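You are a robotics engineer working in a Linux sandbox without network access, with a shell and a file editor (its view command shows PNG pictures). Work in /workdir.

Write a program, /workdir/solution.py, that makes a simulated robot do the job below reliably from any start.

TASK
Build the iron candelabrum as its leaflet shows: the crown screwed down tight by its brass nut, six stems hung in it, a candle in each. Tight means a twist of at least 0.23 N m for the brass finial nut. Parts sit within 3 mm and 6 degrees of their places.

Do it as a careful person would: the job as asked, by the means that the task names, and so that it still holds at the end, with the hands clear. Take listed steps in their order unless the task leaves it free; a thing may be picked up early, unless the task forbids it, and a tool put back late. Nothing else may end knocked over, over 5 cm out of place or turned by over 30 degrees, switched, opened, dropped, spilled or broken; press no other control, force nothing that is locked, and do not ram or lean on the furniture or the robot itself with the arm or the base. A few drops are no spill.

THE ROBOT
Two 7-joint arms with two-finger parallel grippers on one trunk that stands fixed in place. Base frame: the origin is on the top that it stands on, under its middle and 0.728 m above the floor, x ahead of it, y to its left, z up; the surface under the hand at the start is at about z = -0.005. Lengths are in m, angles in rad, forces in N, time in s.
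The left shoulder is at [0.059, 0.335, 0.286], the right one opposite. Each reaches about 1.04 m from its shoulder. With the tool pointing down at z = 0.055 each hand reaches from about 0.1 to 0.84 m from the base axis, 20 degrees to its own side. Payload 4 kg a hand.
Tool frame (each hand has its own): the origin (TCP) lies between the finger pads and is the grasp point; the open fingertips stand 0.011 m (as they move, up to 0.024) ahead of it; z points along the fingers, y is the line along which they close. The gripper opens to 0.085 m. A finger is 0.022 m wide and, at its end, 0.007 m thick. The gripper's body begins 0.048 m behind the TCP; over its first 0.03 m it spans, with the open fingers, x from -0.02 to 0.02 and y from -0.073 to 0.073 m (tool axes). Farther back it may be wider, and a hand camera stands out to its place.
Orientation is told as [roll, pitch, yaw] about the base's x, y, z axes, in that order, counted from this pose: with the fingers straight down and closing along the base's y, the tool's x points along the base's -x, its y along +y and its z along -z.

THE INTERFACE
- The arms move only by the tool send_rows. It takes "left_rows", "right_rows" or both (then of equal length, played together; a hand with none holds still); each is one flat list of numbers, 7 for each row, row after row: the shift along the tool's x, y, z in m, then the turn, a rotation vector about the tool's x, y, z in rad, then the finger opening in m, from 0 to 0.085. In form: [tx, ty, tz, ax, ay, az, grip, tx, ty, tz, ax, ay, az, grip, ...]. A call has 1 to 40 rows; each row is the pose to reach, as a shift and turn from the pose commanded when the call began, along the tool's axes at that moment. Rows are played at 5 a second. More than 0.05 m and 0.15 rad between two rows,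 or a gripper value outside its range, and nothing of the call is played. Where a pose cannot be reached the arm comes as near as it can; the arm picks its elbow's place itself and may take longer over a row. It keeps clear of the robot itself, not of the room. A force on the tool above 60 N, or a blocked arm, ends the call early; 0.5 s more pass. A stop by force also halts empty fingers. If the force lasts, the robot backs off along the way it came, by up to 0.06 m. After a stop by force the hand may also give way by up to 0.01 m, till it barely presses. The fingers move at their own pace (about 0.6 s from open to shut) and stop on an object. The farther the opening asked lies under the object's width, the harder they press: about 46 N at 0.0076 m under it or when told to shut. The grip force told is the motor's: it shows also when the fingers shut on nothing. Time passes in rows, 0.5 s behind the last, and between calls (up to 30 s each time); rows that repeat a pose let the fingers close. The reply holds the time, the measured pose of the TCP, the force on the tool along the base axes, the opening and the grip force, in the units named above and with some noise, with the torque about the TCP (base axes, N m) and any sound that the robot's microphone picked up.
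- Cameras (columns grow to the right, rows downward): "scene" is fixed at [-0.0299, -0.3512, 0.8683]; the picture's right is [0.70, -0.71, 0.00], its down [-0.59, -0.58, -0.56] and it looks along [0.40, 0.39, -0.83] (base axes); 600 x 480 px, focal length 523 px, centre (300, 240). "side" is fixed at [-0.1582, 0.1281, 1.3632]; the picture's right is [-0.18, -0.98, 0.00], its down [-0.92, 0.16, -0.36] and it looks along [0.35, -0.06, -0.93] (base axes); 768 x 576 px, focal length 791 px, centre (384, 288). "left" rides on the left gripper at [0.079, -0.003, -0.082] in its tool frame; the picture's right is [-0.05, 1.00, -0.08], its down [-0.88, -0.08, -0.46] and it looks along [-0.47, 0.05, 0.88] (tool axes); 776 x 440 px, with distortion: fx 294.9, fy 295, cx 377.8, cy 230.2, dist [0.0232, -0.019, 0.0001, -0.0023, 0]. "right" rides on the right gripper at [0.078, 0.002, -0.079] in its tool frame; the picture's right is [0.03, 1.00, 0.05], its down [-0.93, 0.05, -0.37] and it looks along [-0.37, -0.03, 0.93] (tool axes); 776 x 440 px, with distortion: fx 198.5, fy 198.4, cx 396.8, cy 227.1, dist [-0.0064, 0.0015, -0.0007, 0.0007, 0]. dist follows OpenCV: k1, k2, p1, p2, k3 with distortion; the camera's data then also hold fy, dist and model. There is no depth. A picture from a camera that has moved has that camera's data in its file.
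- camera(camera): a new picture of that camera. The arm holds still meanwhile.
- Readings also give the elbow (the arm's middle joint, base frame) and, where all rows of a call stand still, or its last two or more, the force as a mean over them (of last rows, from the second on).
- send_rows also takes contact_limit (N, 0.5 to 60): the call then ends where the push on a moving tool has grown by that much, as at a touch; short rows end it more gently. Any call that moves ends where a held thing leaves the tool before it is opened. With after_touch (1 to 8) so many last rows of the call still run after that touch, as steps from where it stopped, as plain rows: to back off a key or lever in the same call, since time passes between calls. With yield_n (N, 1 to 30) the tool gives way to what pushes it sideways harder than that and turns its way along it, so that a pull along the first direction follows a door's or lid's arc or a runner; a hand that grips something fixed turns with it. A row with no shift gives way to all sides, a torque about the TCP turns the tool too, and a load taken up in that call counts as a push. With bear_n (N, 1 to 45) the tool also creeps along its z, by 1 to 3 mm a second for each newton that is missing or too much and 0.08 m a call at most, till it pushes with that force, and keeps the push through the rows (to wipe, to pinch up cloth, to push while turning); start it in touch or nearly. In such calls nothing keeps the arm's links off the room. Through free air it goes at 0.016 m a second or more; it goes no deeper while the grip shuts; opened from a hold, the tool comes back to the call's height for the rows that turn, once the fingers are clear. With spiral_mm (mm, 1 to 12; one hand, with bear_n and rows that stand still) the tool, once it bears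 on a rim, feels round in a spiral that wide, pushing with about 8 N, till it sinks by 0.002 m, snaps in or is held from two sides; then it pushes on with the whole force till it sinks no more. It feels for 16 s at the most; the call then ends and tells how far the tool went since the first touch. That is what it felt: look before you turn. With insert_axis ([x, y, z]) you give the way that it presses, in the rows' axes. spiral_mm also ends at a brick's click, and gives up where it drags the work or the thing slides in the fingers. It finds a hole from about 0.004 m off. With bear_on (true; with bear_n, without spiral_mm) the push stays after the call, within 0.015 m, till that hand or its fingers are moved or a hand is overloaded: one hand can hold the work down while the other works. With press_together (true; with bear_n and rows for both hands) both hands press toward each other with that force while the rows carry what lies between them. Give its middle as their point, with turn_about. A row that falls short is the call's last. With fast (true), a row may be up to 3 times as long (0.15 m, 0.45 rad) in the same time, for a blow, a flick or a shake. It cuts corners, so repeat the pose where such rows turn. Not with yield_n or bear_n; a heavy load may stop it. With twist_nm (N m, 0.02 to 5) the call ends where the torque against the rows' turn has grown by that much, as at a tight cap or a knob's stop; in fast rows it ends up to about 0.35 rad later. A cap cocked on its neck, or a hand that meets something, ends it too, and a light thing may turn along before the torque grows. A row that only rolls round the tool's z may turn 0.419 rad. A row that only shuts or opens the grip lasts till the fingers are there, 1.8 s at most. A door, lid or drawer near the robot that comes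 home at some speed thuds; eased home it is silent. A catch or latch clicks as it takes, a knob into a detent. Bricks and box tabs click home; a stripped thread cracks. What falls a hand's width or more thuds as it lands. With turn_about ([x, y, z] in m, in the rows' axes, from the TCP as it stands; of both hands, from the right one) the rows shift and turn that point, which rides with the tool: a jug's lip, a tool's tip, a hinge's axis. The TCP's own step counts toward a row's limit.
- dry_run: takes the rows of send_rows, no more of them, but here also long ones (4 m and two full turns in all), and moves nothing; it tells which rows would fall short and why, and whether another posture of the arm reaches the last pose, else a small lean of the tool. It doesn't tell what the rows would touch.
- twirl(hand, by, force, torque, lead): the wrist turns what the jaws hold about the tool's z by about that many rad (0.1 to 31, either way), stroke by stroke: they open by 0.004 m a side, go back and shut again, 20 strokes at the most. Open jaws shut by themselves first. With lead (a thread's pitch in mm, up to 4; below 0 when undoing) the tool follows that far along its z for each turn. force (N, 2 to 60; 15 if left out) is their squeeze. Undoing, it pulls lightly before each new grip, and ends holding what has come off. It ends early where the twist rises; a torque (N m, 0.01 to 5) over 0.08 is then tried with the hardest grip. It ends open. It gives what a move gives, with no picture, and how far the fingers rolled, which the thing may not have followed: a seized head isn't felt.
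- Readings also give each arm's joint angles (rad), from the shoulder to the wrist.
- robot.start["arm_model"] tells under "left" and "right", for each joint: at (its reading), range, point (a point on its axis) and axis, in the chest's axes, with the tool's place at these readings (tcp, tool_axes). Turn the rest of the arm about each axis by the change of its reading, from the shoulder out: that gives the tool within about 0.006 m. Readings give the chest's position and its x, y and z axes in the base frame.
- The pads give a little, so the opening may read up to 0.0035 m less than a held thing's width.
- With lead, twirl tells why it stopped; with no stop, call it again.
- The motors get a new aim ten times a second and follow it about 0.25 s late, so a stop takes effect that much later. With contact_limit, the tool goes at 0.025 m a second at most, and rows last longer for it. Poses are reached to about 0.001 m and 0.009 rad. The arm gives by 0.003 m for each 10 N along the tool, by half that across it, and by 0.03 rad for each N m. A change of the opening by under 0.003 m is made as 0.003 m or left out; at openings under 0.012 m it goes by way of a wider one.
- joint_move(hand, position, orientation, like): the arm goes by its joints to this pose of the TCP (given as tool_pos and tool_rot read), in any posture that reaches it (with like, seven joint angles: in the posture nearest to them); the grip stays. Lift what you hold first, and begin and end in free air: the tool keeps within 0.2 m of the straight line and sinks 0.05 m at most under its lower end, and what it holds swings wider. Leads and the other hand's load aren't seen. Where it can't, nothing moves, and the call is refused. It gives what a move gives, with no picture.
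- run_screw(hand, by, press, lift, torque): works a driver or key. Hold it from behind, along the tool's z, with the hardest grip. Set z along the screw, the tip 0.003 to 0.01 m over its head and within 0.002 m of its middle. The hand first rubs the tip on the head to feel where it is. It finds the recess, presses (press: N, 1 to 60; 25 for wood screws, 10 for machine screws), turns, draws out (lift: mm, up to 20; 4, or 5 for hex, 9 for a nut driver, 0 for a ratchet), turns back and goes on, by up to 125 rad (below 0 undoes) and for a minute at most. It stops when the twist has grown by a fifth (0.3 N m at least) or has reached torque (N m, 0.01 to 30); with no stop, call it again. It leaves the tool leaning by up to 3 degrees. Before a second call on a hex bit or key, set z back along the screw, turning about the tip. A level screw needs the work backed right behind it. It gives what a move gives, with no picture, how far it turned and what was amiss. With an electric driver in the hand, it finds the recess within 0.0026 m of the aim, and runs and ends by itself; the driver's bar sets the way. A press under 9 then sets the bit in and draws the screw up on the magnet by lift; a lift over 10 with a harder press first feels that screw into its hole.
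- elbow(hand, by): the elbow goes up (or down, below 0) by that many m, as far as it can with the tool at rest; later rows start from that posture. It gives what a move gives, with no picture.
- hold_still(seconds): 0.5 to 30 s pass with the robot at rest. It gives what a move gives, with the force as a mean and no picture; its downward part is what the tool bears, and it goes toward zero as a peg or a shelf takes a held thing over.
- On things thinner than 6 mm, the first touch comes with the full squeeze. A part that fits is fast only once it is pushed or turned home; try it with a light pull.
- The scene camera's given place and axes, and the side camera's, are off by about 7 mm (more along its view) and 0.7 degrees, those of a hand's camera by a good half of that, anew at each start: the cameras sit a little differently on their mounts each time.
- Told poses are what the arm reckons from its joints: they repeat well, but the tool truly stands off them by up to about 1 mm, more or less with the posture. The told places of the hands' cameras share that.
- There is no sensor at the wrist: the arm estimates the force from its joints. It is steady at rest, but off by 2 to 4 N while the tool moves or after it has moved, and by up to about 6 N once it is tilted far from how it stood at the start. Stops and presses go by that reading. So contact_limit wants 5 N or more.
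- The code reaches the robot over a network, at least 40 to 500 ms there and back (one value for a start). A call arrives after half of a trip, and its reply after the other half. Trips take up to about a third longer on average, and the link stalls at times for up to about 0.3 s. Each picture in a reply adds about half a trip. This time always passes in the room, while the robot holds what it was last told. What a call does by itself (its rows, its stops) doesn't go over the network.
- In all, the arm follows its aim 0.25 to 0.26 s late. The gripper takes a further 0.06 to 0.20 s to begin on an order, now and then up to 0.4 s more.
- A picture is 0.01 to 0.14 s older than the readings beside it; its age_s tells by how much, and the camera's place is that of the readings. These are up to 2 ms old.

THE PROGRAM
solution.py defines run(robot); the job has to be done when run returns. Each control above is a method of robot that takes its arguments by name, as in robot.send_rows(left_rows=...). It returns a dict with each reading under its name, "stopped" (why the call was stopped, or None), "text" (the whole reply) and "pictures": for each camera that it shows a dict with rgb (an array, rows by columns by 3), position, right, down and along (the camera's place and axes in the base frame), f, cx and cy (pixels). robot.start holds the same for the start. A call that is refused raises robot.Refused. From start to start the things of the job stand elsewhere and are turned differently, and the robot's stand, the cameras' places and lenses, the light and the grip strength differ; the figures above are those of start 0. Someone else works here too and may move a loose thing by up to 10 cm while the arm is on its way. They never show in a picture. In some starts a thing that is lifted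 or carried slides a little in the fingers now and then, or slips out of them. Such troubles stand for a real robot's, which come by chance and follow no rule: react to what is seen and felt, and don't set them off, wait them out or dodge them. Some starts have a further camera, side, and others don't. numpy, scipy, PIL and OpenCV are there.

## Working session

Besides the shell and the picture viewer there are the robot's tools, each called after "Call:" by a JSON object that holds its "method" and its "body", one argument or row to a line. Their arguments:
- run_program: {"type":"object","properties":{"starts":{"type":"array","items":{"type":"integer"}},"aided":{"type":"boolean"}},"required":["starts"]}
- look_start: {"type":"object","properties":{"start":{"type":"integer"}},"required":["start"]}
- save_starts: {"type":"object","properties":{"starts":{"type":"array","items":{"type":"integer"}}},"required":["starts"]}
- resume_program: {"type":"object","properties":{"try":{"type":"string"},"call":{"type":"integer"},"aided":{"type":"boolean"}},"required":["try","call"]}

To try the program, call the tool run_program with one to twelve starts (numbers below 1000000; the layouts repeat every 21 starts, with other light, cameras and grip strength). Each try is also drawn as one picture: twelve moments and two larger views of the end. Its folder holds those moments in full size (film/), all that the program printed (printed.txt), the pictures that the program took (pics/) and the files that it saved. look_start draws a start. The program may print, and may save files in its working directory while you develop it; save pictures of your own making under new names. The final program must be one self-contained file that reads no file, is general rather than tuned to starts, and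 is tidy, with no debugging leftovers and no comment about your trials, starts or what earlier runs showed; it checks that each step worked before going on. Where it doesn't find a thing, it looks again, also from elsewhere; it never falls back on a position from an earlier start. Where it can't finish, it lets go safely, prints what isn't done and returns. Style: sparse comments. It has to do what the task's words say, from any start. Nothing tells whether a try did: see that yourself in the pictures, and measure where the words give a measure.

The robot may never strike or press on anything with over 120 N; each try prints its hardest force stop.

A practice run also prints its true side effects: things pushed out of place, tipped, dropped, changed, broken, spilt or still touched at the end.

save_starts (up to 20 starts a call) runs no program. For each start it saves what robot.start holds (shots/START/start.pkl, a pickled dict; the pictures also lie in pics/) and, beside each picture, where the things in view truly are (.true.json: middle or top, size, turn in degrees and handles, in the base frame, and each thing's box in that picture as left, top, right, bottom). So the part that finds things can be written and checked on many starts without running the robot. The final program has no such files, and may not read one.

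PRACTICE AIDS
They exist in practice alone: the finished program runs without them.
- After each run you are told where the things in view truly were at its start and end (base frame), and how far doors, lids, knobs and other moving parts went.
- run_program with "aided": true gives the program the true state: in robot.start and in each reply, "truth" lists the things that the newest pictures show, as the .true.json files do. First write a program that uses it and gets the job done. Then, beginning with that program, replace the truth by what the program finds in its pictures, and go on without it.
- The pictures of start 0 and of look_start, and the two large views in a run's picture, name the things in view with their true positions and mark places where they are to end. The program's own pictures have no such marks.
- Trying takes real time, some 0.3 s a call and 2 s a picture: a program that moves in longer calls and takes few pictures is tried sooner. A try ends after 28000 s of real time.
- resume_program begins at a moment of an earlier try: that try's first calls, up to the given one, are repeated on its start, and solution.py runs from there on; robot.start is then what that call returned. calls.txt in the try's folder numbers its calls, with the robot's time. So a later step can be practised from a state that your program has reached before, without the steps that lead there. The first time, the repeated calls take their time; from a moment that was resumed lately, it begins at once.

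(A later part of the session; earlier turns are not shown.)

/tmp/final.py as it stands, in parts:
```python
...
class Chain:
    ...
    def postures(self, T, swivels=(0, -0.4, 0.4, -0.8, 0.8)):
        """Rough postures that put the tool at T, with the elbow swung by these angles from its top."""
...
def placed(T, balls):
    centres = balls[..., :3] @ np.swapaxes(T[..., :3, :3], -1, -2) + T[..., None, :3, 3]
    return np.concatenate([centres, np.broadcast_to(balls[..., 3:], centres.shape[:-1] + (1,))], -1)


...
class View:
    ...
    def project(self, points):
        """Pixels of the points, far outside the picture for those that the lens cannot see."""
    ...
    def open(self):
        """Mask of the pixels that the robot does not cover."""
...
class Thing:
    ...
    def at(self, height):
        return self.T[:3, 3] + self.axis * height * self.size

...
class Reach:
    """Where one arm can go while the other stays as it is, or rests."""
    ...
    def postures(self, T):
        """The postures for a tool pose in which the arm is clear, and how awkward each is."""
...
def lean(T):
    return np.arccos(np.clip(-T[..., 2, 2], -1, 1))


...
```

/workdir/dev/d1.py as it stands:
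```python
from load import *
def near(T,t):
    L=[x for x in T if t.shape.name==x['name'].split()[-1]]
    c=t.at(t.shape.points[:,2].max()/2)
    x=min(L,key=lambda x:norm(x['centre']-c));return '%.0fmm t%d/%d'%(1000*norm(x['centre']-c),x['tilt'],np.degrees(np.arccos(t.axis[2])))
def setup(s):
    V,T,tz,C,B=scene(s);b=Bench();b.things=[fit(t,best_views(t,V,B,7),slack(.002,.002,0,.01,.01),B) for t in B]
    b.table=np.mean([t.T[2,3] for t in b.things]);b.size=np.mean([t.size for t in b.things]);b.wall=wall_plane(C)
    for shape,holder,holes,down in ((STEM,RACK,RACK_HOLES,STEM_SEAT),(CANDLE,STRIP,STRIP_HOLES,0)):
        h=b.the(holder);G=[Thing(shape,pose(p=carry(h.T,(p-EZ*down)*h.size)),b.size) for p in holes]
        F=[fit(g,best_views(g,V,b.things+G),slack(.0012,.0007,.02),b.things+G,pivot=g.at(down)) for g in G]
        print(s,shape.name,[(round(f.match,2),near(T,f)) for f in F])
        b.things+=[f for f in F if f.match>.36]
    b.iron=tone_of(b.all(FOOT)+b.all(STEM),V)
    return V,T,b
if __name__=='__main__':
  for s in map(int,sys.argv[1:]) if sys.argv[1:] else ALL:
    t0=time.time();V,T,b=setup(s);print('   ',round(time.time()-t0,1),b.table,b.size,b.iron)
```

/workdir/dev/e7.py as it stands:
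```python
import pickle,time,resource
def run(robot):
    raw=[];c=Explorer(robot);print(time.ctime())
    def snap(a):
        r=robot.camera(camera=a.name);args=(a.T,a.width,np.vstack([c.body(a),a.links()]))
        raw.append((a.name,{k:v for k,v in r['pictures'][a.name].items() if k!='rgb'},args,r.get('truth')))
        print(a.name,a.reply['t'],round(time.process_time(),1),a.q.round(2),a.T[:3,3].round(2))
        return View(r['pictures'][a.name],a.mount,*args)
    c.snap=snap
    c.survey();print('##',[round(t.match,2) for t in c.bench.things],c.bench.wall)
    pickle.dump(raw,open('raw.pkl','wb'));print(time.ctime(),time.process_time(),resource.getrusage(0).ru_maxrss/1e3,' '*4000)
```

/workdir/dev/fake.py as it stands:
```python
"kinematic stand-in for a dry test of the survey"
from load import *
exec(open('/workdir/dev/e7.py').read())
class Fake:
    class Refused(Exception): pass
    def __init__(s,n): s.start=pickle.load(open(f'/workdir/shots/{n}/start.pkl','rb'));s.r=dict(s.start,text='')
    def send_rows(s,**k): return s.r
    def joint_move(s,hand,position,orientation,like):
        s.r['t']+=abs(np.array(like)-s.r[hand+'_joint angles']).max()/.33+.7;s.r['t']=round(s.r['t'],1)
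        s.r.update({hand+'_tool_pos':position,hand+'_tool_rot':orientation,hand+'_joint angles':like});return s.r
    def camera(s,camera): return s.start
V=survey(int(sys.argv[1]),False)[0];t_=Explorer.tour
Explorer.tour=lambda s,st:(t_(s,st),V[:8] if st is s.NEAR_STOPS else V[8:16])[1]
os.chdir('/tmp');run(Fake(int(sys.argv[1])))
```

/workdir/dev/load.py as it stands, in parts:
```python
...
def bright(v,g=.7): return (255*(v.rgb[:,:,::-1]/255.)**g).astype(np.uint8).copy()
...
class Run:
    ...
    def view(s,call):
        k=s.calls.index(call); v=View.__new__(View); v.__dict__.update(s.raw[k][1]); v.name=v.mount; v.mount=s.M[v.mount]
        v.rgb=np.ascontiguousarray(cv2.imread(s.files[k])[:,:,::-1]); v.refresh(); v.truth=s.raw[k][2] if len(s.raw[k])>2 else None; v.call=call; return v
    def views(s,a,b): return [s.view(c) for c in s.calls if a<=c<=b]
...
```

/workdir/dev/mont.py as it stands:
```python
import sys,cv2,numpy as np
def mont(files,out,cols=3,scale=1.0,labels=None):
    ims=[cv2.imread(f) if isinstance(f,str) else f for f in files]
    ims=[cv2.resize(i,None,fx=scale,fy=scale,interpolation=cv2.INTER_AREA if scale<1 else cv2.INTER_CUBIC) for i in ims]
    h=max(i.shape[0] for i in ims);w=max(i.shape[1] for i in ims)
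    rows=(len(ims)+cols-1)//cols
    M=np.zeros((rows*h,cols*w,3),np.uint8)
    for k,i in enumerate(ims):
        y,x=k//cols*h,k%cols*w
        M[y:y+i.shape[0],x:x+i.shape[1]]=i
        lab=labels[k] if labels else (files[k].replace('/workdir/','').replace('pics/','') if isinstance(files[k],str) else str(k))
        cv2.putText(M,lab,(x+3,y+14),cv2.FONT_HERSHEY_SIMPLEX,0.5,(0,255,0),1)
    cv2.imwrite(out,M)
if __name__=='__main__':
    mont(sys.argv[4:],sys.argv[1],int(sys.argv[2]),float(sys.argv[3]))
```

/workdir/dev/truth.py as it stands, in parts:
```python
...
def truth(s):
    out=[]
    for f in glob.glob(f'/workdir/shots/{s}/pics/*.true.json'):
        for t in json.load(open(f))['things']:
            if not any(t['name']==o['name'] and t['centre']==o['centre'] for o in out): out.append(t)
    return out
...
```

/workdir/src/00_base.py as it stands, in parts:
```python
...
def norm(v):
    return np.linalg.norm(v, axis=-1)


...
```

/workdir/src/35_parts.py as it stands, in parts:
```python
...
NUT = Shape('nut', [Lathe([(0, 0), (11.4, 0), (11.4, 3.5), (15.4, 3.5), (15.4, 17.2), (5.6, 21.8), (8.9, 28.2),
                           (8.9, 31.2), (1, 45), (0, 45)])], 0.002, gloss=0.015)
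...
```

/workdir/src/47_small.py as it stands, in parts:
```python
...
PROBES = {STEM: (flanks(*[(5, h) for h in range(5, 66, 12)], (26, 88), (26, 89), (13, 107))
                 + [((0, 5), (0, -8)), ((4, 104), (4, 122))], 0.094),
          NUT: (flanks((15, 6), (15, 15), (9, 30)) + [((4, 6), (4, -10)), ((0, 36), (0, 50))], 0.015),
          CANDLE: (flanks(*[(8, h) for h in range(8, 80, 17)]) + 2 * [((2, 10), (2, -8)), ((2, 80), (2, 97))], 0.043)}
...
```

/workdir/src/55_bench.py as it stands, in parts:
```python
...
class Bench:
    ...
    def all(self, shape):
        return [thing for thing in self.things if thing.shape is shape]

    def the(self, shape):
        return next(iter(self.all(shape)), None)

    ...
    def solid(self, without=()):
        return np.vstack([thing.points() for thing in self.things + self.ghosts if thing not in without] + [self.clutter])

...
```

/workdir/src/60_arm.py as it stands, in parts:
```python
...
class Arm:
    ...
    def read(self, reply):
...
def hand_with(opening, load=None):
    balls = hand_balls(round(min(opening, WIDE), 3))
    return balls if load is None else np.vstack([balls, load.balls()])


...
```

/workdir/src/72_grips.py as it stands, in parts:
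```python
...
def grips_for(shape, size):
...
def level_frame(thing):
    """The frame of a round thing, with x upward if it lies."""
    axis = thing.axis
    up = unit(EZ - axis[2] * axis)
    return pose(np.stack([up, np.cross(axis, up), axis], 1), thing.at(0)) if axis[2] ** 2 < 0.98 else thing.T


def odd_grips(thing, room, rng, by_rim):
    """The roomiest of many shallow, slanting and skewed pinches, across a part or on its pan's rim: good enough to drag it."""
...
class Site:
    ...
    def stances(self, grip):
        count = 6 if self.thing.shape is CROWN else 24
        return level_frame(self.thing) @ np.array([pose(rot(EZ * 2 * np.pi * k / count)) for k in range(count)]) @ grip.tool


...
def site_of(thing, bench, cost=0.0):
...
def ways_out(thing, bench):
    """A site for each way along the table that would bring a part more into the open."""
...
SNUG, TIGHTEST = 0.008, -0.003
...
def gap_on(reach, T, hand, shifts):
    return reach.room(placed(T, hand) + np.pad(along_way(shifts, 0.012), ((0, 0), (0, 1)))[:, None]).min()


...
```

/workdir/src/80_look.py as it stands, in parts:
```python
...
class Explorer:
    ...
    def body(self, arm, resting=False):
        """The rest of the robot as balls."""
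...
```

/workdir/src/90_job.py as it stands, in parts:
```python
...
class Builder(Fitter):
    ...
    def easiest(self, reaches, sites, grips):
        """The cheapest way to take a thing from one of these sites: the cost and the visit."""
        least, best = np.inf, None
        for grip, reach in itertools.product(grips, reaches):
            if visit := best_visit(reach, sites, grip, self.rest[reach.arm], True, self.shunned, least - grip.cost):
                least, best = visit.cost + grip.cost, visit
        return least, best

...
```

View /tmp/m.png

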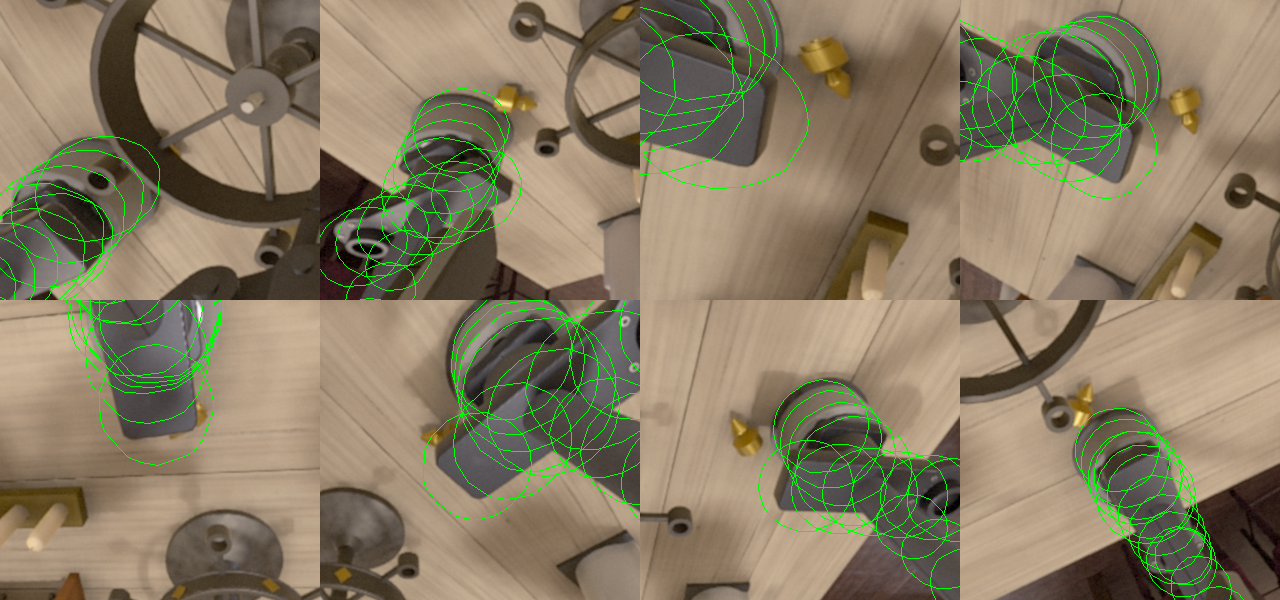

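```bash
cd /workdir && cat > /tmp/pre.py <<'EOF'
np.set_printoptions(precision=3,suppress=True,linewidth=200)
b=B.bench; nut=b.the(NUT); print('axis',nut.axis,'wall',b.wall,'size',b.size, 'PROBES',[k.name for k in PROBES])
for rest in (True,False):
  reaches=[Reach(a,b,B.body(a,rest),[nut]) for a in B.arms]
  site=site_of(nut,b); print('ways',site.ways)
  print('now',B.easiest(reaches,[site],grips_for(NUT,nut.size))[0])
sol=b.solid([nut]); near=sol[norm(sol[:,:2]-nut.at(.02)[:2])<.07]; print(len(near),near[::max(1,len(near)//12)])
for g in grips_for(NUT,nut.size):
    Ts=np.array([T for T in site.stances(g) if lean(T)<1.65])
    if not len(Ts): continue
    gaps=reaches[0].room(placed(Ts,hand_with(g.width+SNUG))); k=gaps.argmax()
    print('tilt %.0f best gap %.1f z'%(np.degrees(lean(g.tool)),1e3*gaps[k]),Ts[k][:3,2],[len(r.postures(Ts[k])[0]) for r in reaches],'up %.1f'%(1e3*gap_on(reaches[0],Ts[k],hand_with(g.width),site.ways[0][1])))
room=Reach(B.arms[0],b,B.trunk,[nut]).room
G=odd_grips(nut,room,B.rng,False); W=ways_out(nut,b); print(len(G),'ways out',len(W))
print([(round(g.cost,1),round(1e3*float(room(placed(level_frame(nut)@g.tool,hand_with(g.width+g.play+SNUG)))),1)) for g in G])
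sys.exit()
EOF
for c in 90 114 139; do PRE="exec(open('/tmp/pre.py').read())" python dev/mock.py 039_start1015 $c | sed 's/np.float64//g'; done; sed -n 1,142p src/55_bench.py
```

```text
axis [ 0.673 -0.739 -0.024] wall (array([ 0.995, -0.105,  0.   ]), (0.6250000000000002)) size 0.9569852003839561 PROBES ['stem', 'nut', 'candle']
ways [((0.0), [array([0.  , 0.  , 0.11])])]
now inf
ways [((0.0), [array([0.  , 0.  , 0.11])])]
now inf
0 []
tilt 0 best gap -54.6 z [-0.673  0.739  0.024] [0, 0] up -58.1
tilt 0 best gap -54.6 z [-0.673  0.739  0.024] [0, 0] up -58.1
tilt 30 best gap -34.9 z [-0.591  0.649 -0.479] [0, 0] up -34.9
tilt 30 best gap -18.3 z [-0.591  0.649 -0.479] [0, 0] up -30.2
tilt 45 best gap -16.3 z [-0.487  0.535 -0.69 ] [3, 0] up -29.7
tilt 45 best gap -6.4 z [-0.487  0.535 -0.69 ] [3, 0] up -29.7
tilt 60 best gap -7.8 z [-0.35   0.385 -0.854] [2, 0] up -29.6
tilt 60 best gap -15.5 z [-0.35   0.385 -0.854] [2, 0] up -29.6
tilt 75 best gap -32.3 z [-0.19   0.208 -0.96 ] [6, 14] up -39.2
tilt 75 best gap -32.3 z [-0.19   0.208 -0.96 ] [6, 14] up -39.2
tilt 90 best gap -47.3 z [-0.207 -0.157 -0.966] [4, 12] up -47.3
tilt 90 best gap -47.3 z [-0.207 -0.157 -0.966] [4, 12] up -47.3
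20 ways out 0
[((0.9), 5.9), ((2.3), 5.7), ((1.0), 4.9), ((2.1), 4.9), ((1.8), 5.1), ((2.5), 5.9), ((4.1), 5.4), ((2.6), 5.3), ((2.3), 2.1), ((0.1), 5.7), ((2.5), 3.1), ((2.4), 1.3), ((2.5), -9.7), ((2.7), 5.4), ((3.1), 4.9), ((3.2), 2.8), ((4.6), -10.8), ((4.5), 5.5), ((0.9), 5.4), ((0.6), 7.3)]
axis [ 0.674 -0.738 -0.025] wall (array([ 0.995, -0.105,  0.   ]), (0.6250000000000002)) size 0.9569852003839561 PROBES ['stem', 'nut', 'candle']
ways [((0.0), [array([0.  , 0.  , 0.11])])]
now inf
ways [((0.0), [array([0.  , 0.  , 0.11])])]
now inf
0 []
tilt 0 best gap -54.7 z [-0.674  0.738  0.025] [0, 0] up -57.9
tilt 0 best gap -54.7 z [-0.674  0.738  0.025] [0, 0] up -57.9
tilt 30 best gap -36.8 z [-0.592  0.649 -0.478] [0, 0] up -36.8
tilt 30 best gap -18.3 z [-0.592  0.649 -0.478] [0, 0] up -30.0
tilt 45 best gap -16.1 z [-0.488  0.535 -0.689] [12, 0] up -29.3
tilt 45 best gap -7.4 z [-0.488  0.535 -0.689] [12, 0] up -29.3
tilt 60 best gap -7.6 z [-0.351  0.385 -0.853] [10, 0] up -30.2
tilt 60 best gap -17.2 z [-0.351  0.385 -0.853] [10, 0] up -30.2
tilt 75 best gap -32.1 z [-0.191  0.209 -0.959] [14, 14] up -38.3
tilt 75 best gap -32.1 z [-0.191  0.209 -0.959] [14, 14] up -38.3
tilt 90 best gap -45.7 z [-0.207 -0.157 -0.966] [14, 0] up -46.3
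tilt 90 best gap -45.7 z [-0.207 -0.157 -0.966] [14, 0] up -46.3
20 ways out 0
[((0.5), 8.5), ((1.3), 6.1), ((0.9), 7.1), ((0.7), 6.4), ((1.5), -6.0), ((2.5), -1.2), ((5.1), 5.5), ((0.3), 7.2), ((1.2), 5.0), ((0.2), 6.5), ((3.8), -3.2), ((2.0), 5.5), ((2.3), 8.3), ((2.1), 6.4), ((5.1), 5.4), ((2.2), -5.0), ((5.0), -12.5), ((1.0), 6.9), ((2.6), 5.8), ((0.5), 5.2)]
axis [ 0.674 -0.738 -0.025] wall (array([ 0.995, -0.105,  0.   ]), (0.6250000000000002)) size 0.9569852003839561 PROBES ['stem', 'nut', 'candle']
ways [((0.0), [array([0.  , 0.  , 0.11])])]
now inf
ways [((0.0), [array([0.  , 0.  , 0.11])])]
now inf
60 [[0.152 0.035 0.11 ]
 [0.149 0.037 0.11 ]
 [0.152 0.021 0.11 ]
 [0.147 0.027 0.114]
 [0.147 0.034 0.118]
 [0.156 0.021 0.118]
 [0.149 0.024 0.122]
 [0.146 0.03  0.125]
 [0.152 0.035 0.125]
 [0.152 0.035 0.122]
 [0.152 0.035 0.118]
 [0.152 0.035 0.114]]
tilt 0 best gap -54.7 z [-0.674  0.738  0.025] [0, 0] up -57.9
tilt 0 best gap -54.7 z [-0.674  0.738  0.025] [0, 0] up -57.9
tilt 30 best gap -36.8 z [-0.592  0.649 -0.478] [0, 0] up -36.8
tilt 30 best gap -19.6 z [-0.592  0.649 -0.478] [0, 0] up -30.0
tilt 45 best gap -24.0 z [-0.488  0.535 -0.689] [4, 0] up -29.3
tilt 45 best gap -24.0 z [-0.488  0.535 -0.689] [4, 0] up -29.3
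tilt 60 best gap -24.7 z [-0.351  0.385 -0.853] [4, 0] up -30.2
tilt 60 best gap -17.2 z [-0.351  0.385 -0.853] [4, 0] up -30.2
tilt 75 best gap -32.1 z [-0.191  0.209 -0.959] [6, 14] up -38.3
tilt 75 best gap -32.1 z [-0.191  0.209 -0.959] [6, 14] up -38.3
tilt 90 best gap -45.7 z [-0.207 -0.157 -0.966] [14, 12] up -46.3
tilt 90 best gap -45.7 z [-0.207 -0.157 -0.966] [14, 12] up -46.3
20 ways out 0
[((2.1), 3.2), ((4.4), 4.9), ((2.4), -0.7), ((2.6), -0.9), ((2.5), -5.0), ((4.5), -17.6), ((5.0), -47.7), ((1.4), 2.6), ((3.1), 4.4), ((2.5), -1.1), ((3.9), -4.1), ((4.3), -3.4), ((2.3), 5.1), ((2.9), -4.8), ((4.6), -0.0), ((5.2), -16.3), ((5.0), -12.5), ((1.8), 3.1), ((2.5), -22.1), ((1.2), 1.6)]
# ---------------------------------------------------------------- what is known of the workplace

AREA = (-0.15, -0.9), (0.85, 0.8)
TALLEST = 0.35


class Bench:
    """Ghosts are things that may or may not be there: the arms keep clear of them too."""

    def __init__(self):
        self.table, self.wall, self.size = 0.0, None, 1.0
        self.things, self.ghosts = [], []
        self.depths = []
        self.surface = self.clutter = np.zeros((0, 3))
        self.cells = Grid(*AREA, 0.02)
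        self.unseen = np.full(self.cells.points.shape[:2], TALLEST)
        self.outside = np.ones_like(self.unseen)

    def all(self, shape):
        return [thing for thing in self.things if thing.shape is shape]

    def the(self, shape):
        return next(iter(self.all(shape)), None)

    def seats(self, shape):
        """Where things of this shape belong, as far as what carries them is in place: pairs of seat and carrier."""
        if shape is FOOT:
            return [(foot, None) for foot in self.all(FOOT)]
        below, spots = SEATS.get(shape, (FOOT, ()))
        return [(Thing(shape, carrier.T @ pose(p=spot * self.size), self.size), carrier)
                for carrier in self.mounted(below) for spot in spots]

    def mounted(self, shape):
        seats = self.seats(shape)
        return [thing for thing in self.all(shape) if any(thing.is_at(seat, 0.016 if shape is NUT else 0.006) for seat, _ in seats)]

    def free_seats(self, shape):
        mounted = self.mounted(shape)
        return [(seat, carrier) for seat, carrier in self.seats(shape) if not any(thing.is_at(seat, 0.02) for thing in mounted)]

    def assembly(self):
        return [thing for shape in (FOOT, *SEATS) for thing in self.mounted(shape)]

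    def holes(self, shape):
        """Where things of this shape stand in the kit as it is laid out."""
        holder, spots = HOLES.get(shape, (None, ()))
        return [(Thing(shape, carrier.T @ pose(p=spot * self.size), self.size), carrier) for carrier in self.all(holder) for spot in spots]

    def empty_places(self, shape):
        return [place for place, _ in self.holes(shape) + self.seats(shape) if not any(thing.is_at(place, 0.022) for thing in self.things)]

    def extent(self, margin):
        points = np.vstack([thing.points()[:, :2] for thing in self.things + self.ghosts])
        return np.maximum(points.min(axis=0) - margin, AREA[0]), np.minimum(points.max(axis=0) + margin, AREA[1])

    def correct(self, thing, found):
        """Moves a thing to where it was found; the candelabrum moves as a whole."""
        change = found.T @ inverse(thing.T)
        whole = thing.shape in (FOOT, CROWN) and thing in self.assembly()
        for part in self.assembly() if whole else [thing]:
            part.T = change @ part.T

    def add(self, thing):
        self.things.append(thing)
        self.outside = np.minimum(self.outside, spatial.cKDTree(thing.points()[::9, :2]).query(self.cells.points)[0])
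        if len(self.all(thing.shape)) == COUNTS[thing.shape]:
            self.ghosts = [ghost for ghost in self.ghosts if ghost.shape is not thing.shape]

    def lose(self, thing):
        """Gives up a thing that is not where it was, with all that it carried."""
        for other in [other for other in self.things if self.socket(other) is thing]:
            self.lose(other)
        self.things.remove(thing)
        self.ghosts.append(thing)

    def loose(self, shape):
        mounted = self.mounted(shape)
        return [thing for thing in self.all(shape) if thing not in mounted]

    def solid(self, without=()):
        return np.vstack([thing.points() for thing in self.things + self.ghosts if thing not in without] + [self.clutter])

    def socket(self, thing):
        """What the thing is stuck in or on, if anything."""
        places = self.holes(thing.shape) + self.seats(thing.shape)
        return next((carrier for place, carrier in places if thing.is_at(place, 0.022)), None)

    def chart(self, depths):
        """Notes the surfaces, and up to which height each cell of the top may hide something."""
        self.depths += depths
        self.surface = surfaces(self.depths)
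        self.wall = wall_plane(self.surface) or self.wall
        space = Grid((*AREA[0], 0.03), (*AREA[1], TALLEST), 0.02).points
        agree, deny, _ = poll(self.depths, space.reshape(-1, 3))
        clear = ((deny >= 2) & (deny > agree)).reshape(space.shape[:3])
        self.unseen = ndimage.median_filter(np.where(clear, space[..., 2], TALLEST).min(axis=2), 3)
        self.sift()

    def sift(self):
        """Keeps as clutter the surfaces that the table, the wall and the known things do not explain."""
        points = self.surface[self.surface[:, 2] > self.table + 0.018]
        if self.wall:
            points = points[points @ self.wall[0] < self.wall[1] - 0.025]
        away = np.ones(len(points))
        if self.things:
            away = spatial.cKDTree(np.vstack([t.points() for t in self.things])).query(points, distance_upper_bound=0.1)[0]
        points, away = points[away > 0.014], away[away > 0.014]
        cells = tuple(((points - points.min(axis=0, initial=0)) / 0.01).astype(int).T)
        filled = np.zeros([c.max(initial=0) + 1 for c in cells], bool)
        filled[cells] = True
        labels = ndimage.label(filled, np.ones((3, 3, 3)))[0][cells]
        points = points[np.bincount(labels, away > 0.04)[labels] >= 12]
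        self.clutter = np.vstack([points, self.backs(points[points[:, 2] > self.table + 0.15])])

    def backs(self, tall):
        """Fills the unseen space next to tall things, whose backs and tops the cameras miss."""
        cells = self.cells.points
        kit = np.vstack([thing.points() for thing in self.things] + [np.zeros((0, 3))])
        to_tall, to_kit = (spatial.cKDTree(points[:, :2]).query(cells)[0] for points in (tall, kit))
        hidden = (to_tall < 0.055) & (to_kit > 0.04) & (self.unseen > 0.22)
        return np.vstack([np.insert(cells[hidden & (self.unseen > z)], 2, z, axis=1) for z in np.arange(0.06, TALLEST, 0.02)])

    def fence(self, bases):
        """Notes how far each cell lies outside the zone that the kit and the arms' bases span."""
        sides = spatial.ConvexHull(np.vstack([thing.points() for thing in self.things] + bases)[:, :2]).equations
        self.outside = np.max(self.cells.points @ sides[:, :2].T + sides[:, 2], axis=-1)

    def beyond(self, points):
        return ndimage.map_coordinates(self.outside, self.cells.index(points[..., :2]), order=1, mode='nearest')

    def hazard(self, balls):
        """How deep each set of balls dips into space where something may stand: glass, the unseen, or a thing that was moved."""
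        centres, radii = balls[..., :3], balls[..., 3]
        unseen = ndimage.map_coordinates(self.unseen, self.cells.index(centres[..., :2]), order=1, mode='nearest')
        tallest = TALLEST + (np.clip(6 * (centres @ self.wall[0] + radii + 0.1 - self.wall[1]), 0, 1) if self.wall else 0)
        heights = np.maximum(unseen - 0.03, tallest * np.clip((self.beyond(centres) + radii - 0.05) / 0.06, -0.1, 1))
        for ghost in self.ghosts:
            near = norm(centres[..., :2] - ghost.at(0)[:2]) - radii < (0.24 if ghost.shape in (FOOT, CROWN) else 0.14)
            heights = np.maximum(heights, np.where(near, ghost.points()[:, 2].max() + 0.02, -1))
        return 100 * np.sum(np.clip(heights - centres[..., 2] + radii, 0, 0.1) * (radii + 0.002), -1)
```

```bash
cd /workdir && ls shots | tr '\n' ' '; ls shots/7/pics; python - <<'EOF'
import json,glob
t=json.load(open('shots/7/pics/000_scene.true.json')) if glob.glob('shots/7/pics/000_scene.true.json') else json.load(open(glob.glob('shots/7/pics/*scene*.true.json')[0]))
L=t if isinstance(t,list) else t.get('things',t)
for x in L:
    if 'nut' in x['name'] or ('stem' in x['name'] and x['tilt']>20) or 'leaflet' in x['name']: print(x)
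print([x['name'] for x in L])
EOF
cat dev/truth.py | head -40; wc -l dev/fake.py dev/gt.py; ls runs/*/map.pkl | sed 's/.*start//;s/.map.pkl//' | awk '{print $1%21}' | sort -n | uniq -c | tr '\n' ' '
```

```text
0 10 101 104 11 12 122 125 13 14 143 146 15 16 164 17 18 185 188 19 2 20 206 21 22 23 24 25 26 3 30 4 43 5 51 6 7 8 000_left.json
000_left.png
000_left.true.json
000_right.json
000_right.png
000_right.true.json
000_scene.json
000_scene.png
000_scene.true.json
000_side.json
000_side.png
000_side.true.json
{'name': 'iron candle stem', 'centre': [0.439, -0.287, 0.011], 'size': [0.051, 0.051, 0.107], 'yaw': -148.0, 'tilt': 76, 'foot_top_z': [-0.037, 0.058], 'box': [298, 183, 319, 213]}
{'name': 'brass finial nut', 'centre': [0.075, 0.163, 0.009], 'size': [0.03, 0.03, 0.043], 'yaw': -67.0, 'tilt': 90, 'foot_top_z': [-0.006, 0.024], 'box': [279, 388, 295, 411]}
['candelabrum foot', 'iron crown ring', 'iron candle stem', 'thin dinner candle', 'iron candle stem', 'thin dinner candle', 'iron candle stem', 'thin dinner candle', 'iron candle stem', 'thin dinner candle', 'iron candle stem', 'thin dinner candle', 'iron candle stem', 'thin dinner candle', 'brass finial nut', 'opened syrah bottle']
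import json,glob,os,pickle
def truth(s):
    out=[]
    for f in glob.glob(f'/workdir/shots/{s}/pics/*.true.json'):
        for t in json.load(open(f))['things']:
            if not any(t['name']==o['name'] and t['centre']==o['centre'] for o in out): out.append(t)
    return out
def starts(): return sorted(int(x) for x in os.listdir('/workdir/shots') if os.path.exists(f'/workdir/shots/{x}/start.pkl'))
if __name__=='__main__':
  for s in starts():
    T=truth(s)
    print('==',s)
    for n in ['candelabrum foot','iron crown ring','brass finial nut','candelabrum leaflet']:
        for t in T:
            if t['name']==n: print('  ',n[-8:],t['centre'],t['size'],t['yaw'],t['tilt'],t['foot_top_z'])
    for n in ['iron candle stem','thin dinner candle']:
        L=[t for t in T if t['name']==n]
        print('  ',n[-6:],L[0]['size'],L[0]['foot_top_z'],L[0]['yaw'],[(t['centre'][:2])+([t['tilt'],t['yaw']] if t['tilt'] else []) for t in L])
    o=[t['name'] for t in T if t['name'] not in ['candelabrum foot','iron crown ring','brass finial nut','candelabrum leaflet','iron candle stem','thin dinner candle']]
    if o: print(o)
  14 dev/fake.py
  22 dev/gt.py
  36 total
      4 0       2 1       4 2       2 3       3 4       2 5       3 6       3 7       5 8       2 9       3 10       2 11       3 12       2 13       5 14       1 15       1 16       8 17       2 18       1 19       3 20 
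```

```bash
cd /workdir && cat > /tmp/v.py <<'EOF'
exec(open('/workdir/dev/load.py').read())
R=Run('039_start1015')
V={c:R.view(c) for c in (147,149,155,157,160,165)}
def off(v):
    c=v.project(np.array([[.04,0,.05]]))[0].astype(int); return np.clip(c-(160,150),0,np.array(v.size)-(320,300))
obs={'R':{149:(756-640,167),155:(1127-960,185),157:(197,435-300),160:(472-320,500-300),165:(778-640,508-300)},'L':{149:(773-640,88),155:(1145-960,128),157:(123,440-300),160:(436-320,457-300),165:(790-640,460-300)}}
for k,o in obs.items():
    r=optimize.least_squares(lambda p:np.concatenate([V[c].project(p[None])[0]-off(V[c])-uv for c,uv in o.items()]),[.07,0,.1]); print(k,r.x,r.fun.round(0))
ims=[]
for run in ('039_start1015','034_start206','022_start10','029_start64'):
  R=Run(run)
  for v in R.views(0,700):
    c=v.project(np.array([[.02,0,.07]]))[0]
    if v.eye[2]<.22 and norm(v.eye)<.42 and (abs(c-np.array(v.size)/2)<np.array(v.size)/2-60).all() and (np.array([.02,0,.07])-v.eye)@v.told[:3,2]>0:
        a=np.clip(c.astype(int)-(80,75),0,np.array(v.size)-(160,150)); ims.append(cv2.resize(bright(v,.6)[a[1]:a[1]+150,a[0]:a[0]+160],None,fx=2,fy=2))
print(len(ims)); ims=ims[::max(1,len(ims)//8)]
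cv2.imwrite('/tmp/m.png',np.vstack([np.hstack(ims[:4]),np.hstack(ims[4:8])]) if len(ims)>7 else np.hstack(ims))
EOF
python /tmp/v.py
```

```text
R [0.0781 0.0052 0.1307] [  2. -24.  -8. -12. -30.  17. -13.  12.   8.   3.]
L [ 0.0705 -0.0064  0.0691] [  2.  22.  -4.  16.  34. -20.  13.  -8. -12.  -6.]
10
```

View /tmp/m.png

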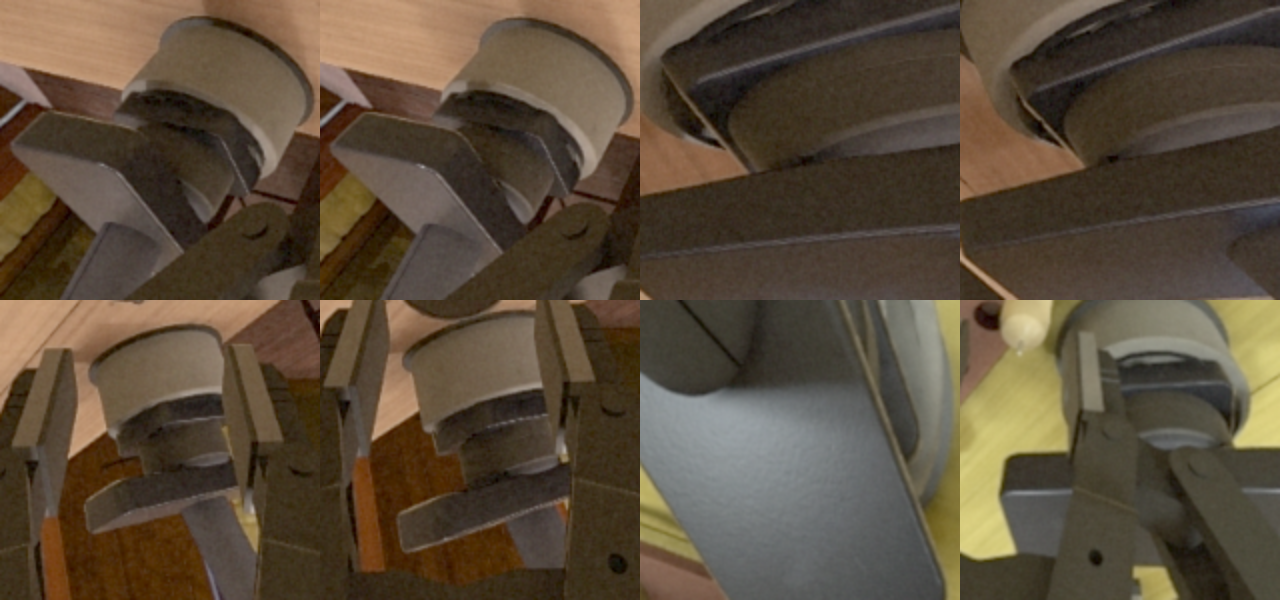

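Call:
{"method": "save_starts", "body": {
  "starts": [2100,2101,2102,2103,2104,2105,2106,2107,2108,2109,2110,2111,2112,2113,2114,2115,2116,2117,2118,2119]
}}

```text
shots/2100: start.pkl, pics/000_scene.true.json, pics/000_right.true.json, pics/000_left.true.json, pics/000_side.true.json
shots/2101: start.pkl, pics/000_scene.true.json, pics/000_right.true.json, pics/000_left.true.json, pics/000_side.true.json
shots/2102: start.pkl, pics/000_scene.true.json, pics/000_right.true.json, pics/000_left.true.json, pics/000_side.true.json
shots/2103: start.pkl, pics/000_scene.true.json, pics/000_right.true.json, pics/000_left.true.json, pics/000_side.true.json
shots/2104: start.pkl, pics/000_scene.true.json, pics/000_right.true.json, pics/000_left.true.json, pics/000_side.true.json
shots/2105: start.pkl, pics/000_scene.true.json, pics/000_right.true.json, pics/000_left.true.json, pics/000_side.true.json
shots/2106: start.pkl, pics/000_scene.true.json, pics/000_right.true.json, pics/000_left.true.json, pics/000_side.true.json
shots/2107: start.pkl, pics/000_scene.true.json, pics/000_right.true.json, pics/000_left.true.json, pics/000_side.true.json
shots/2108: start.pkl, pics/000_scene.true.json, pics/000_right.true.json, pics/000_left.true.json, pics/000_side.true.json
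shots/2109: start.pkl, pics/000_scene.true.json, pics/000_right.true.json, pics/000_left.true.json, pics/000_side.true.json
shots/2110: start.pkl, pics/000_scene.true.json, pics/000_right.true.json, pics/000_left.true.json, pics/000_side.true.json
shots/2111: start.pkl, pics/000_scene.true.json, pics/000_right.true.json, pics/000_left.true.json, pics/000_side.true.json
shots/2112: start.pkl, pics/000_scene.true.json, pics/000_right.true.json, pics/000_left.true.json, pics/000_side.true.json
shots/2113: start.pkl, pics/000_scene.true.json, pics/000_right.true.json, pics/000_left.true.json, pics/000_side.true.json
shots/2114: start.pkl, pics/000_scene.true.json, pics/000_right.true.json, pics/000_left.true.json, pics/000_side.true.json
start 2115: the simulator could not run this start; take another
shots/2116: start.pkl, pics/000_scene.true.json, pics/000_right.true.json, pics/000_left.true.json, pics/000_side.true.json
shots/2117: start.pkl, pics/000_scene.true.json, pics/000_right.true.json, pics/000_left.true.json, pics/000_side.true.json
shots/2118: start.pkl, pics/000_scene.true.json, pics/000_right.true.json, pics/000_left.true.json, pics/000_side.true.json
shots/2119: start.pkl, pics/000_scene.true.json, pics/000_right.true.json, pics/000_left.true.json, pics/000_side.true.json
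```

```bash
cd /workdir && cat > /tmp/v.py <<'EOF'
exec(open('/workdir/dev/load.py').read())
R=Run('039_start1015')
V={c:R.view(c) for c in (147,149,155,157,160,165)}
def off(v):
    c=v.project(np.array([[.04,0,.05]]))[0].astype(int); return np.clip(c-(160,150),0,np.array(v.size)-(320,300))
A={149:(756-640,167),155:(1127-960,185),157:(197,435-300),160:(472-320,500-300),165:(778-640,508-300)};B={149:(773-640,88),155:(1145-960,128),157:(123,440-300),160:(436-320,457-300),165:(790-640,460-300)}
out=[]
for sw in itertools.product((0,1),repeat=4):
    rs=[optimize.least_squares(lambda p:np.concatenate([V[c].project(p[None])[0]-off(V[c])-(A,B)[s^k][c] for c,s in zip(A,(0,*sw))]),[.07,0,.1]) for k in (0,1)]
    out.append((rs[0].cost+rs[1].cost,rs[0].x,rs[1].x))
print(min(out,key=lambda o:o[0]))
from truth import truth
for s in range(2100,2120):
    T=truth(s)
    if T: print(s,s%21,[(t['centre'][:2],t['tilt']) for t in T if 'nut' in t['name']],[sum(k in t['name'] for t in T) for k in('foot','crown','nut','stem','dinner')])
EOF
python /tmp/v.py; grep -n "MAST_BALLS\|trunk\|\.column" src/*.py | cut -c1-170; sed -n 1,75p src/80_look.py
```

```text
(np.float64(101.06568325100443), array([ 0.0737, -0.0259,  0.103 ]), array([0.0756, 0.0245, 0.1043]))
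2100 0 [([0.206, 0.207], 90)] [1, 1, 1, 6, 6]
2101 1 [([0.389, -0.246], 90)] [1, 1, 1, 6, 6]
2102 2 [([0.233, -0.048], 90)] [1, 1, 1, 6, 6]
2103 3 [([0.218, 0.201], 90)] [1, 1, 1, 6, 6]
2104 4 [([0.129, 0.242], 90)] [1, 1, 1, 6, 6]
2105 5 [([0.329, 0.266], 90)] [1, 1, 1, 6, 6]
2106 6 [([0.182, 0.147], 90)] [1, 1, 1, 6, 6]
2107 7 [([0.075, 0.163], 90)] [1, 1, 1, 6, 6]
2108 8 [([0.136, 0.25], 90)] [1, 1, 1, 6, 6]
2109 9 [([0.18, 0.159], 90)] [1, 1, 1, 6, 6]
2110 10 [([0.257, 0.302], 90)] [1, 1, 1, 6, 6]
2111 11 [([0.196, 0.252], 90)] [1, 1, 1, 6, 6]
2112 12 [([0.322, 0.01], 90)] [1, 1, 1, 6, 6]
2113 13 [([0.168, -0.194], 90)] [1, 1, 1, 6, 6]
2114 14 [([0.129, 0.177], 90)] [1, 1, 1, 6, 6]
2116 16 [([0.0, 0.251], 90)] [1, 1, 1, 6, 6]
2117 17 [([0.216, 0.259], 90)] [1, 1, 1, 6, 6]
2118 18 [([0.235, -0.14], 90)] [1, 1, 1, 6, 6]
2119 19 [([0.33, 0.181], 90)] [1, 1, 1, 6, 6]
src/15_hand.py:72:MAST_BALLS = np.vstack([beads((0, 0, 0), (0, 0, 0.08), 0.05), beads((0.055, 0, 0.105), (-0.09, 0, 0.115), 0.038),
src/20_view.py:13:    def __init__(self, picture, mount, tool=None, opening=WIDE, body=MAST_BALLS):
src/60_arm.py:21:        self.column = np.vstack([beads(shoulder * (1, 1, 0), shoulder - EZ * 0.09, 0.05), beads(shoulder - EZ * 0.05, shoulder, 0.065)])
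src/80_look.py:26:        return np.vstack([MAST_BALLS, arm.column, other.column, arm_balls(places), placed(T, np.vstack(hand))])
src/90_job.py:10:        self.trunk = np.vstack([MAST_BALLS] + [arm.column for arm in self.arms])
src/90_job.py:29:        return Reach(self.arms[0], self.bench, self.trunk, [foot, self.bench.the(CROWN)])
src/90_job.py:59:        room = Reach(self.arms[0], self.bench, self.trunk, [thing]).room
src/90_job.py:74:            reach = Reach(self.arms[0], bench, self.trunk, bench.assembly())
# ---------------------------------------------------------------- moving about and looking

class Explorer:
    # Tool places (x, y to the hand's own side), yaw and forward pitch in degrees.
    NEAR_STOPS = (0.28, 0.20, 0, 22), (0.24, 0.30, 15, 20), (0.20, 0.22, 0, -15), (0.27, 0.15, 35, 0)
    FAR_STOPS = (0.38, 0.16, 100, -10), (0.44, 0.27, 180, -5), (0.40, 0.40, 180, -25), (0.32, 0.52, 210, -15)

    def __init__(self, robot):
        self.robot, self.bench, self.rng = robot, Bench(), np.random.default_rng(0)
        self.arms = [Arm(robot, 'left'), Arm(robot, 'right')]
        self.rest = {}

    def other(self, arm):
        return self.arms[arm is self.arms[0]]

    def empty_arms(self):
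        return [arm for arm in self.arms if not arm.load]

    def body(self, arm, resting=False):
        """The rest of the robot as balls."""
        other = self.other(arm)
        T, places, _ = other.chain.forward(self.rest[other] if resting and self.in_the_way(other) else other.q)
        hand = [beads((0, 0, -0.03), (0, 0, -0.31), 0.065), beads((0.06, 0, -0.1), (0.05, 0, -0.16), 0.05)]
        if other.load:
            hand.append(np.pad(voxels(other.load.points(), 0.03), ((0, 0), (0, 1)), constant_values=0.025))
        return np.vstack([MAST_BALLS, arm.column, other.column, arm_balls(places), placed(T, np.vstack(hand))])

    def reach(self, arm, without=(), resting=True):
        return Reach(arm, self.bench, self.body(arm, resting), without)

    def in_the_way(self, arm):
        """Whether this arm goes to rest before the other travels."""
        return arm in self.rest and not (arm.load or arm.way_out) and abs(arm.q - self.rest[arm]).max() > 0.3

    def travel(self, arm, T, q):
        """Takes the tool to T in a posture like q."""
        if self.in_the_way(self.other(arm)):
            self.retire(self.other(arm))
        exact = arm.chain.solve(T, q)
        self.go(arm, q if exact is None else exact)

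    def retire(self, arm):
        self.go(arm, self.rest[arm])

    def go(self, arm, goal):
        """Goes in short steps, since a long joint move takes a way of its own; plans anew if the arm picks another posture."""
        obstacles = self.reach(arm, resting=False).obstacles
        for _ in range(4):
            for q in waypoints(plan_route(arm, goal, obstacles, self.bench.hazard, self.rng), 0.55 if arm.load else 1.0):
                arm.jump(q)
                if abs(arm.q - q).max() > 0.8:
                    break
            else:
                return arm.jump(goal)
        raise NoWay(f'the {arm.name} arm does not keep to its way')

    def snap(self, arm, close=True):
        """A picture; in a close one, no part of the robot but the fingers comes before the work."""
        picture = self.robot.camera(camera=arm.name)['pictures'][arm.name]
        return View(picture, arm.mount, arm.T, arm.width, () if close else np.vstack([self.body(arm), arm.links()]))

    def choices(self, arm, tools, costs):
        """For each free tool pose the best way to stand there: cost, arm, pose and posture."""
        reach, balls = self.reach(arm), placed(np.array(tools), arm.hand())
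        gaps = reach.room(balls)
        costs = costs + 40 * (Obstacles.AMPLE - gaps) + 3 * self.bench.hazard(balls) + 2 * self.in_the_way(self.other(arm))
        found = []
        for k in np.argsort(costs):
            q, awkward = reach.postures(tools[k]) if gaps[k] > 0.015 and costs[k] < 25 and len(found) < 40 else ((), ())
            if len(q):
                total = costs[k] + awkward + travel_cost(arm.q, q)
                found.append((total.min(), arm, tools[k], q[total.argmin()]))
        return found

    def snap_from(self, choices, close=False):
```

```bash
cd /workdir && grep -a -A16 "INSERT candle" runs/039_start1014/printed.txt | grep -a "held\|bear_n\|contact_limit=6\|inserted\|see candle\|INSERT" | cut -c1-135; tail -150 runs/038_start1014/calls.txt | awk '{printf "%s:%s%.0f ", $1, substr($4,1,1), $2-t; t=$2}'; cat dev/t_end.py
```

```text
 INSERT candle [335.7 142.6 139.1] t0.3 right cost 0.7 lean 0 w19/37 way [-0.1 -0.1 24.9]
   held candle [336.2 142.7 189.3] t0.5 slid [-0.1 0.8 -0.0] m 0.58 0.58 0.59  TRUE [0.1 -0.5 -0.1] t1
   held candle [335.7 142.2 171.6] t0.3 slid [0.1 -0.6 0.1] m 0.57 0.57 0.58  TRUE [0.2 -0.3 -0.4] t0
    #388 send_ r t1022 [335.5 142.7 236.3] F [-0. -2.  1.] w18.8 contact_limit=6 !stopped in row 9 (right hand): TOUCH
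    #389 send_ r t1039 [334.3 143.0 229.7] F [ 1. -3.  4.] w18.8 bear_n=6 spiral_mm=3.5 !the right tool went since the first touch: [-0
    #391 send_ r t1043 [335.2 143.2 224.5] F [ 2. -4.  9.] w18.8 bear_n=11
    #392 send_ r t1046 [335.7 144.3 218.4] F [-0. -6. 20.] w18.8 bear_n=20
   held candle [335.1 145.2 138.0] t0.4 slid [-0.0 -0.6 0.1] m 0.53 0.52 0.51  TRUE [0.7 -1.0 0.3] t1
   inserted, off [-0.6 2.3 -1.4]
 INSERT candle [441.1 115.7 139.1] t0.4 right cost 1.0 lean 0 w19/37 way [0.1 -0.1 24.9]
   held candle [441.7 115.8 189.3] t0.5 slid [-0.4 0.4 0.2] m 0.66 0.66 0.64  TRUE [-0.4 0.0 -0.1] t1
   held candle [441.6 115.1 171.0] t0.2 slid [0.1 0.2 0.2] m 0.67 0.68 0.67  TRUE [0.5 -0.1 0.2] t1
    #415 send_ r t1084 [441.3 115.1 234.7] F [ 2. -1.  0.] w18.8 contact_limit=6 !stopped in row 9 (right hand): TOUCH
    #416 send_ r t1092 [441.2 112.4 224.6] F [ 1.  0. -1.] w18.8 bear_n=6 spiral_mm=3.5 !the right tool went since the first touch: [-0
    #418 send_ r t1096 [441.8 115.5 219.2] F [-0. -2. 11.] w18.8 bear_n=11
   inserted, off [0.7 0.6 -0.9]
   see candle [441.0 115.9 139.4] t0.5 moved [-0.2 0.1 0.0] m0.76 n1   TRUE [-0.2 0.4 -1.2] t1
 INSERT candle [517.6 192.9 139.0] t0.7 left cost 0.7 lean 0 w19/37 way [0.2 -0.2 24.9]
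   held candle [518.4 193.0 189.9] t1.1 slid [0.3 -0.5 0.4] m 0.52 0.53 0.52  TRUE [-0.8 0.7 -0.7] t1
   held candle [517.6 191.8 170.8] t0.4 slid [-0.3 -0.2 -0.3] m 0.57 0.58 0.57  TRUE [-0.4 0.1 -0.6] t1
    #444 send_ l t1148 [518.8 192.2 235.2] F [ 1. -2.  1.] w18.8 contact_limit=6 !stopped in row 9 (left hand): TOUCH
    #445 send_ l t1166 [519.0 191.5 231.5] F [ 0. -3.  8.] w18.8 bear_n=6 spiral_mm=3.5 !the left tool went since the first touch: [-0.
    #447 send_ l t1170 [518.1 192.4 231.1] F [ 3. -2. 10.] w18.8 bear_n=11
    #448 send_ l t1174 [518.0 192.3 217.9] F [ 2. -1. 18.] w18.8 bear_n=20
   held candle [517.8 191.9 137.8] t0.5 slid [0.2 0.7 0.0] m 0.47 0.44 0.45  TRUE [-0.6 0.8 0.4] t1
   inserted, off [0.3 -0.8 -1.2]
 INSERT candle [487.5 298.1 139.1] t0.4 left cost 1.0 lean 0 w19/37 way [0.1 -0.1 24.9]
   held candle [487.1 298.7 188.5] t0.7 slid [0.0 0.3 0.1] m 0.39 0.42 0.42  TRUE [-0.5 -0.2 -0.3] t1
   held candle [489.5 297.2 171.7] t0.6 slid [0.2 -0.7 0.1] m 0.51 0.51 0.52  TRUE [-0.1 0.1 -0.5] t1
    #470 send_ l t1214 [489.4 298.6 219.2] F [ 0. -1.  3.] w18.8 contact_limit=6 !stopped in row 17 (left hand): TOUCH
    #471 send_ l t1216 [489.7 298.4 219.2] F [-0. -3. 10.] w18.8 bear_n=11
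   inserted, off [0.7 -0.1 -0.6]
   see candle [488.5 297.6 139.1] t0.4 moved [0.1 -0.4 -0.0] m0.47 n1   TRUE [-0.6 0.1 -0.9] t0
 INSERT candle [381.7 325.4 139.0] t0.4 left cost 1.3 lean 0 w19/37 way [-0.1 -0.1 24.9]
   held candle [381.2 325.2 189.7] t0.2 slid [0.1 0.4 0.2] m 0.44 0.44 0.44  TRUE [-0.1 -0.0 -0.5] t1
   held candle [383.0 325.0 171.0] t0.4 slid [0.2 -0.2 0.1] m 0.51 0.51 0.51  TRUE [0.3 0.2 -0.7] t1
    #493 send_ l t1255 [383.0 325.2 234.6] F [ 3. -3.  1.] w18.8 contact_limit=6 !stopped in row 8 (left hand): TOUCH
    #494 send_ l t1266 [381.0 324.0 221.6] F [ 2. -1.  0.] w18.8 bear_n=6 spiral_mm=3.5 !the left tool went since the first touch: [-0.
    #496 send_ l t1270 [383.7 325.1 218.8] F [ 1. -2. 12.] w18.8 bear_n=11
   inserted, off [1.0 -0.5 -0.8]
   see candle [383.3 325.3 139.0] t0.2 moved [0.6 0.2 -0.1] m0.54 n1   TRUE [-0.3 -0.2 -0.8] t0
 INSERT candle [305.9 247.9 139.1] t0.2 left cost 1.6 lean 0 w19/37 way [-0.1 0.0 24.9]
   held candle [306.8 248.3 189.7] t0.6 slid [-0.9 -0.3 -0.2] m 0.61 0.61 0.61  TRUE [0.6 0.6 -0.5] t1
   held candle [305.2 247.3 171.2] t0.2 slid [0.5 0.2 0.3] m 0.63 0.63 0.63  TRUE [0.9 0.8 -1.0] t0
    #519 send_ l t1310 [305.9 247.0 234.9] F [ 2. -2. -0.] w18.8 contact_limit=6 !stopped in row 9 (left hand): TOUCH
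    #520 send_ l t1327 [309.1 249.8 224.0] F [-2. -2.  6.] w18.8 bear_n=6 spiral_mm=3.5 !the left tool went since the first touch: [0.0
    #522 send_ l t1331 [307.2 247.8 219.8] F [ 0.  1. 10.] w18.8 bear_n=11
   inserted, off [1.7 0.7 -0.3]
   see candle [305.7 247.1 139.2] t0.5 moved [0.2 -0.1 0.1] m0.57 n1   TRUE [1.1 1.6 -0.9] t2
350:c930 351:s2 352:s2 353:s1 354:c0 355:s2 356:j2 357:c0 358:s3 359:c0 360:s2 361:s2 362:s2 363:s4 364:j2 365:j2 366:c0 367:s2 368:c0 369:s1 370:s2 371:s4 372:s1 373:s3 374:s3 375:c0 376:s2 377:s2 378:s1 379:c0 380:s2 381:j2 382:c0 383:s3 384:c0 385:s2 386:s2 387:s2 388:s4 389:j2 390:j2 391:c0 392:s2 393:c0 394:s1 395:s2 396:s17 397:s1 398:s3 399:s3 400:c0 401:s2 402:s2 403:s1 404:c0 405:s2 406:j3 407:c0 408:s3 409:c0 410:s2 411:s2 412:s2 413:s4 414:j3 415:j2 416:j2 417:c0 418:s2 419:c0 420:s2 421:s4 422:s2 423:s2 424:s2 425:s1 426:c0 427:s2 428:j2 429:j2 430:c0 431:s3 432:c0 433:s2 434:s2 435:s2 436:s4 437:j3 438:j2 439:j2 440:c0 441:s2 442:c0 443:s2 444:s2 445:s4 446:s1 447:s3 448:s3 449:c0 450:s2 451:s2 452:s1 453:c0 454:s2 455:j2 456:j2 457:c0 458:s3 459:c0 460:s2 461:s2 462:s2 463:s4 464:j3 465:j2 466:j2 467:c0 468:s2 469:c0 470:s2 471:s1 472:s3 473:s17 474:s1 475:s3 476:s2 477:c0 478:s2 479:s2 480:s1 481:c0 482:s2 483:s2 484:j2 485:c0 486:j3 487:j2 488:c0 489:j3 490:j3 491:c0 492:j3 493:j3 494:c0 495:j3 496:j3 497:c0 498:j5 499:j3 "last true heights of candles over their stems"
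import pickle,sys,numpy as np
for name in sys.argv[1:]:
    raw=pickle.load(open('/workdir/runs/'+name+'/states.pkl','rb'))[1]; C=[];S=[]
    for r in raw[::-1][:8]:
        for x in r[2] or []:
            w=x['name'].split(); L=S if 'stem' in w[-2:] and 'rack' not in w else C if 'candle' in w[-2:] and 'strip' not in w else None
            if L is not None and not any(np.linalg.norm(np.subtract(x['centre'],o['centre']))<.01 for o in L): L.append(x)
    out=[]
    for c in C:
        s=min(S,key=lambda s:np.linalg.norm(np.subtract(s['centre'],c['centre']))); d=np.subtract(c['centre'],s['centre'])*1000
        out.append('%.0f/%.1f/t%d,%d'%(d[2],np.hypot(*d[:2]),c['tilt'],s['tilt']))
    print(name,*out)
```

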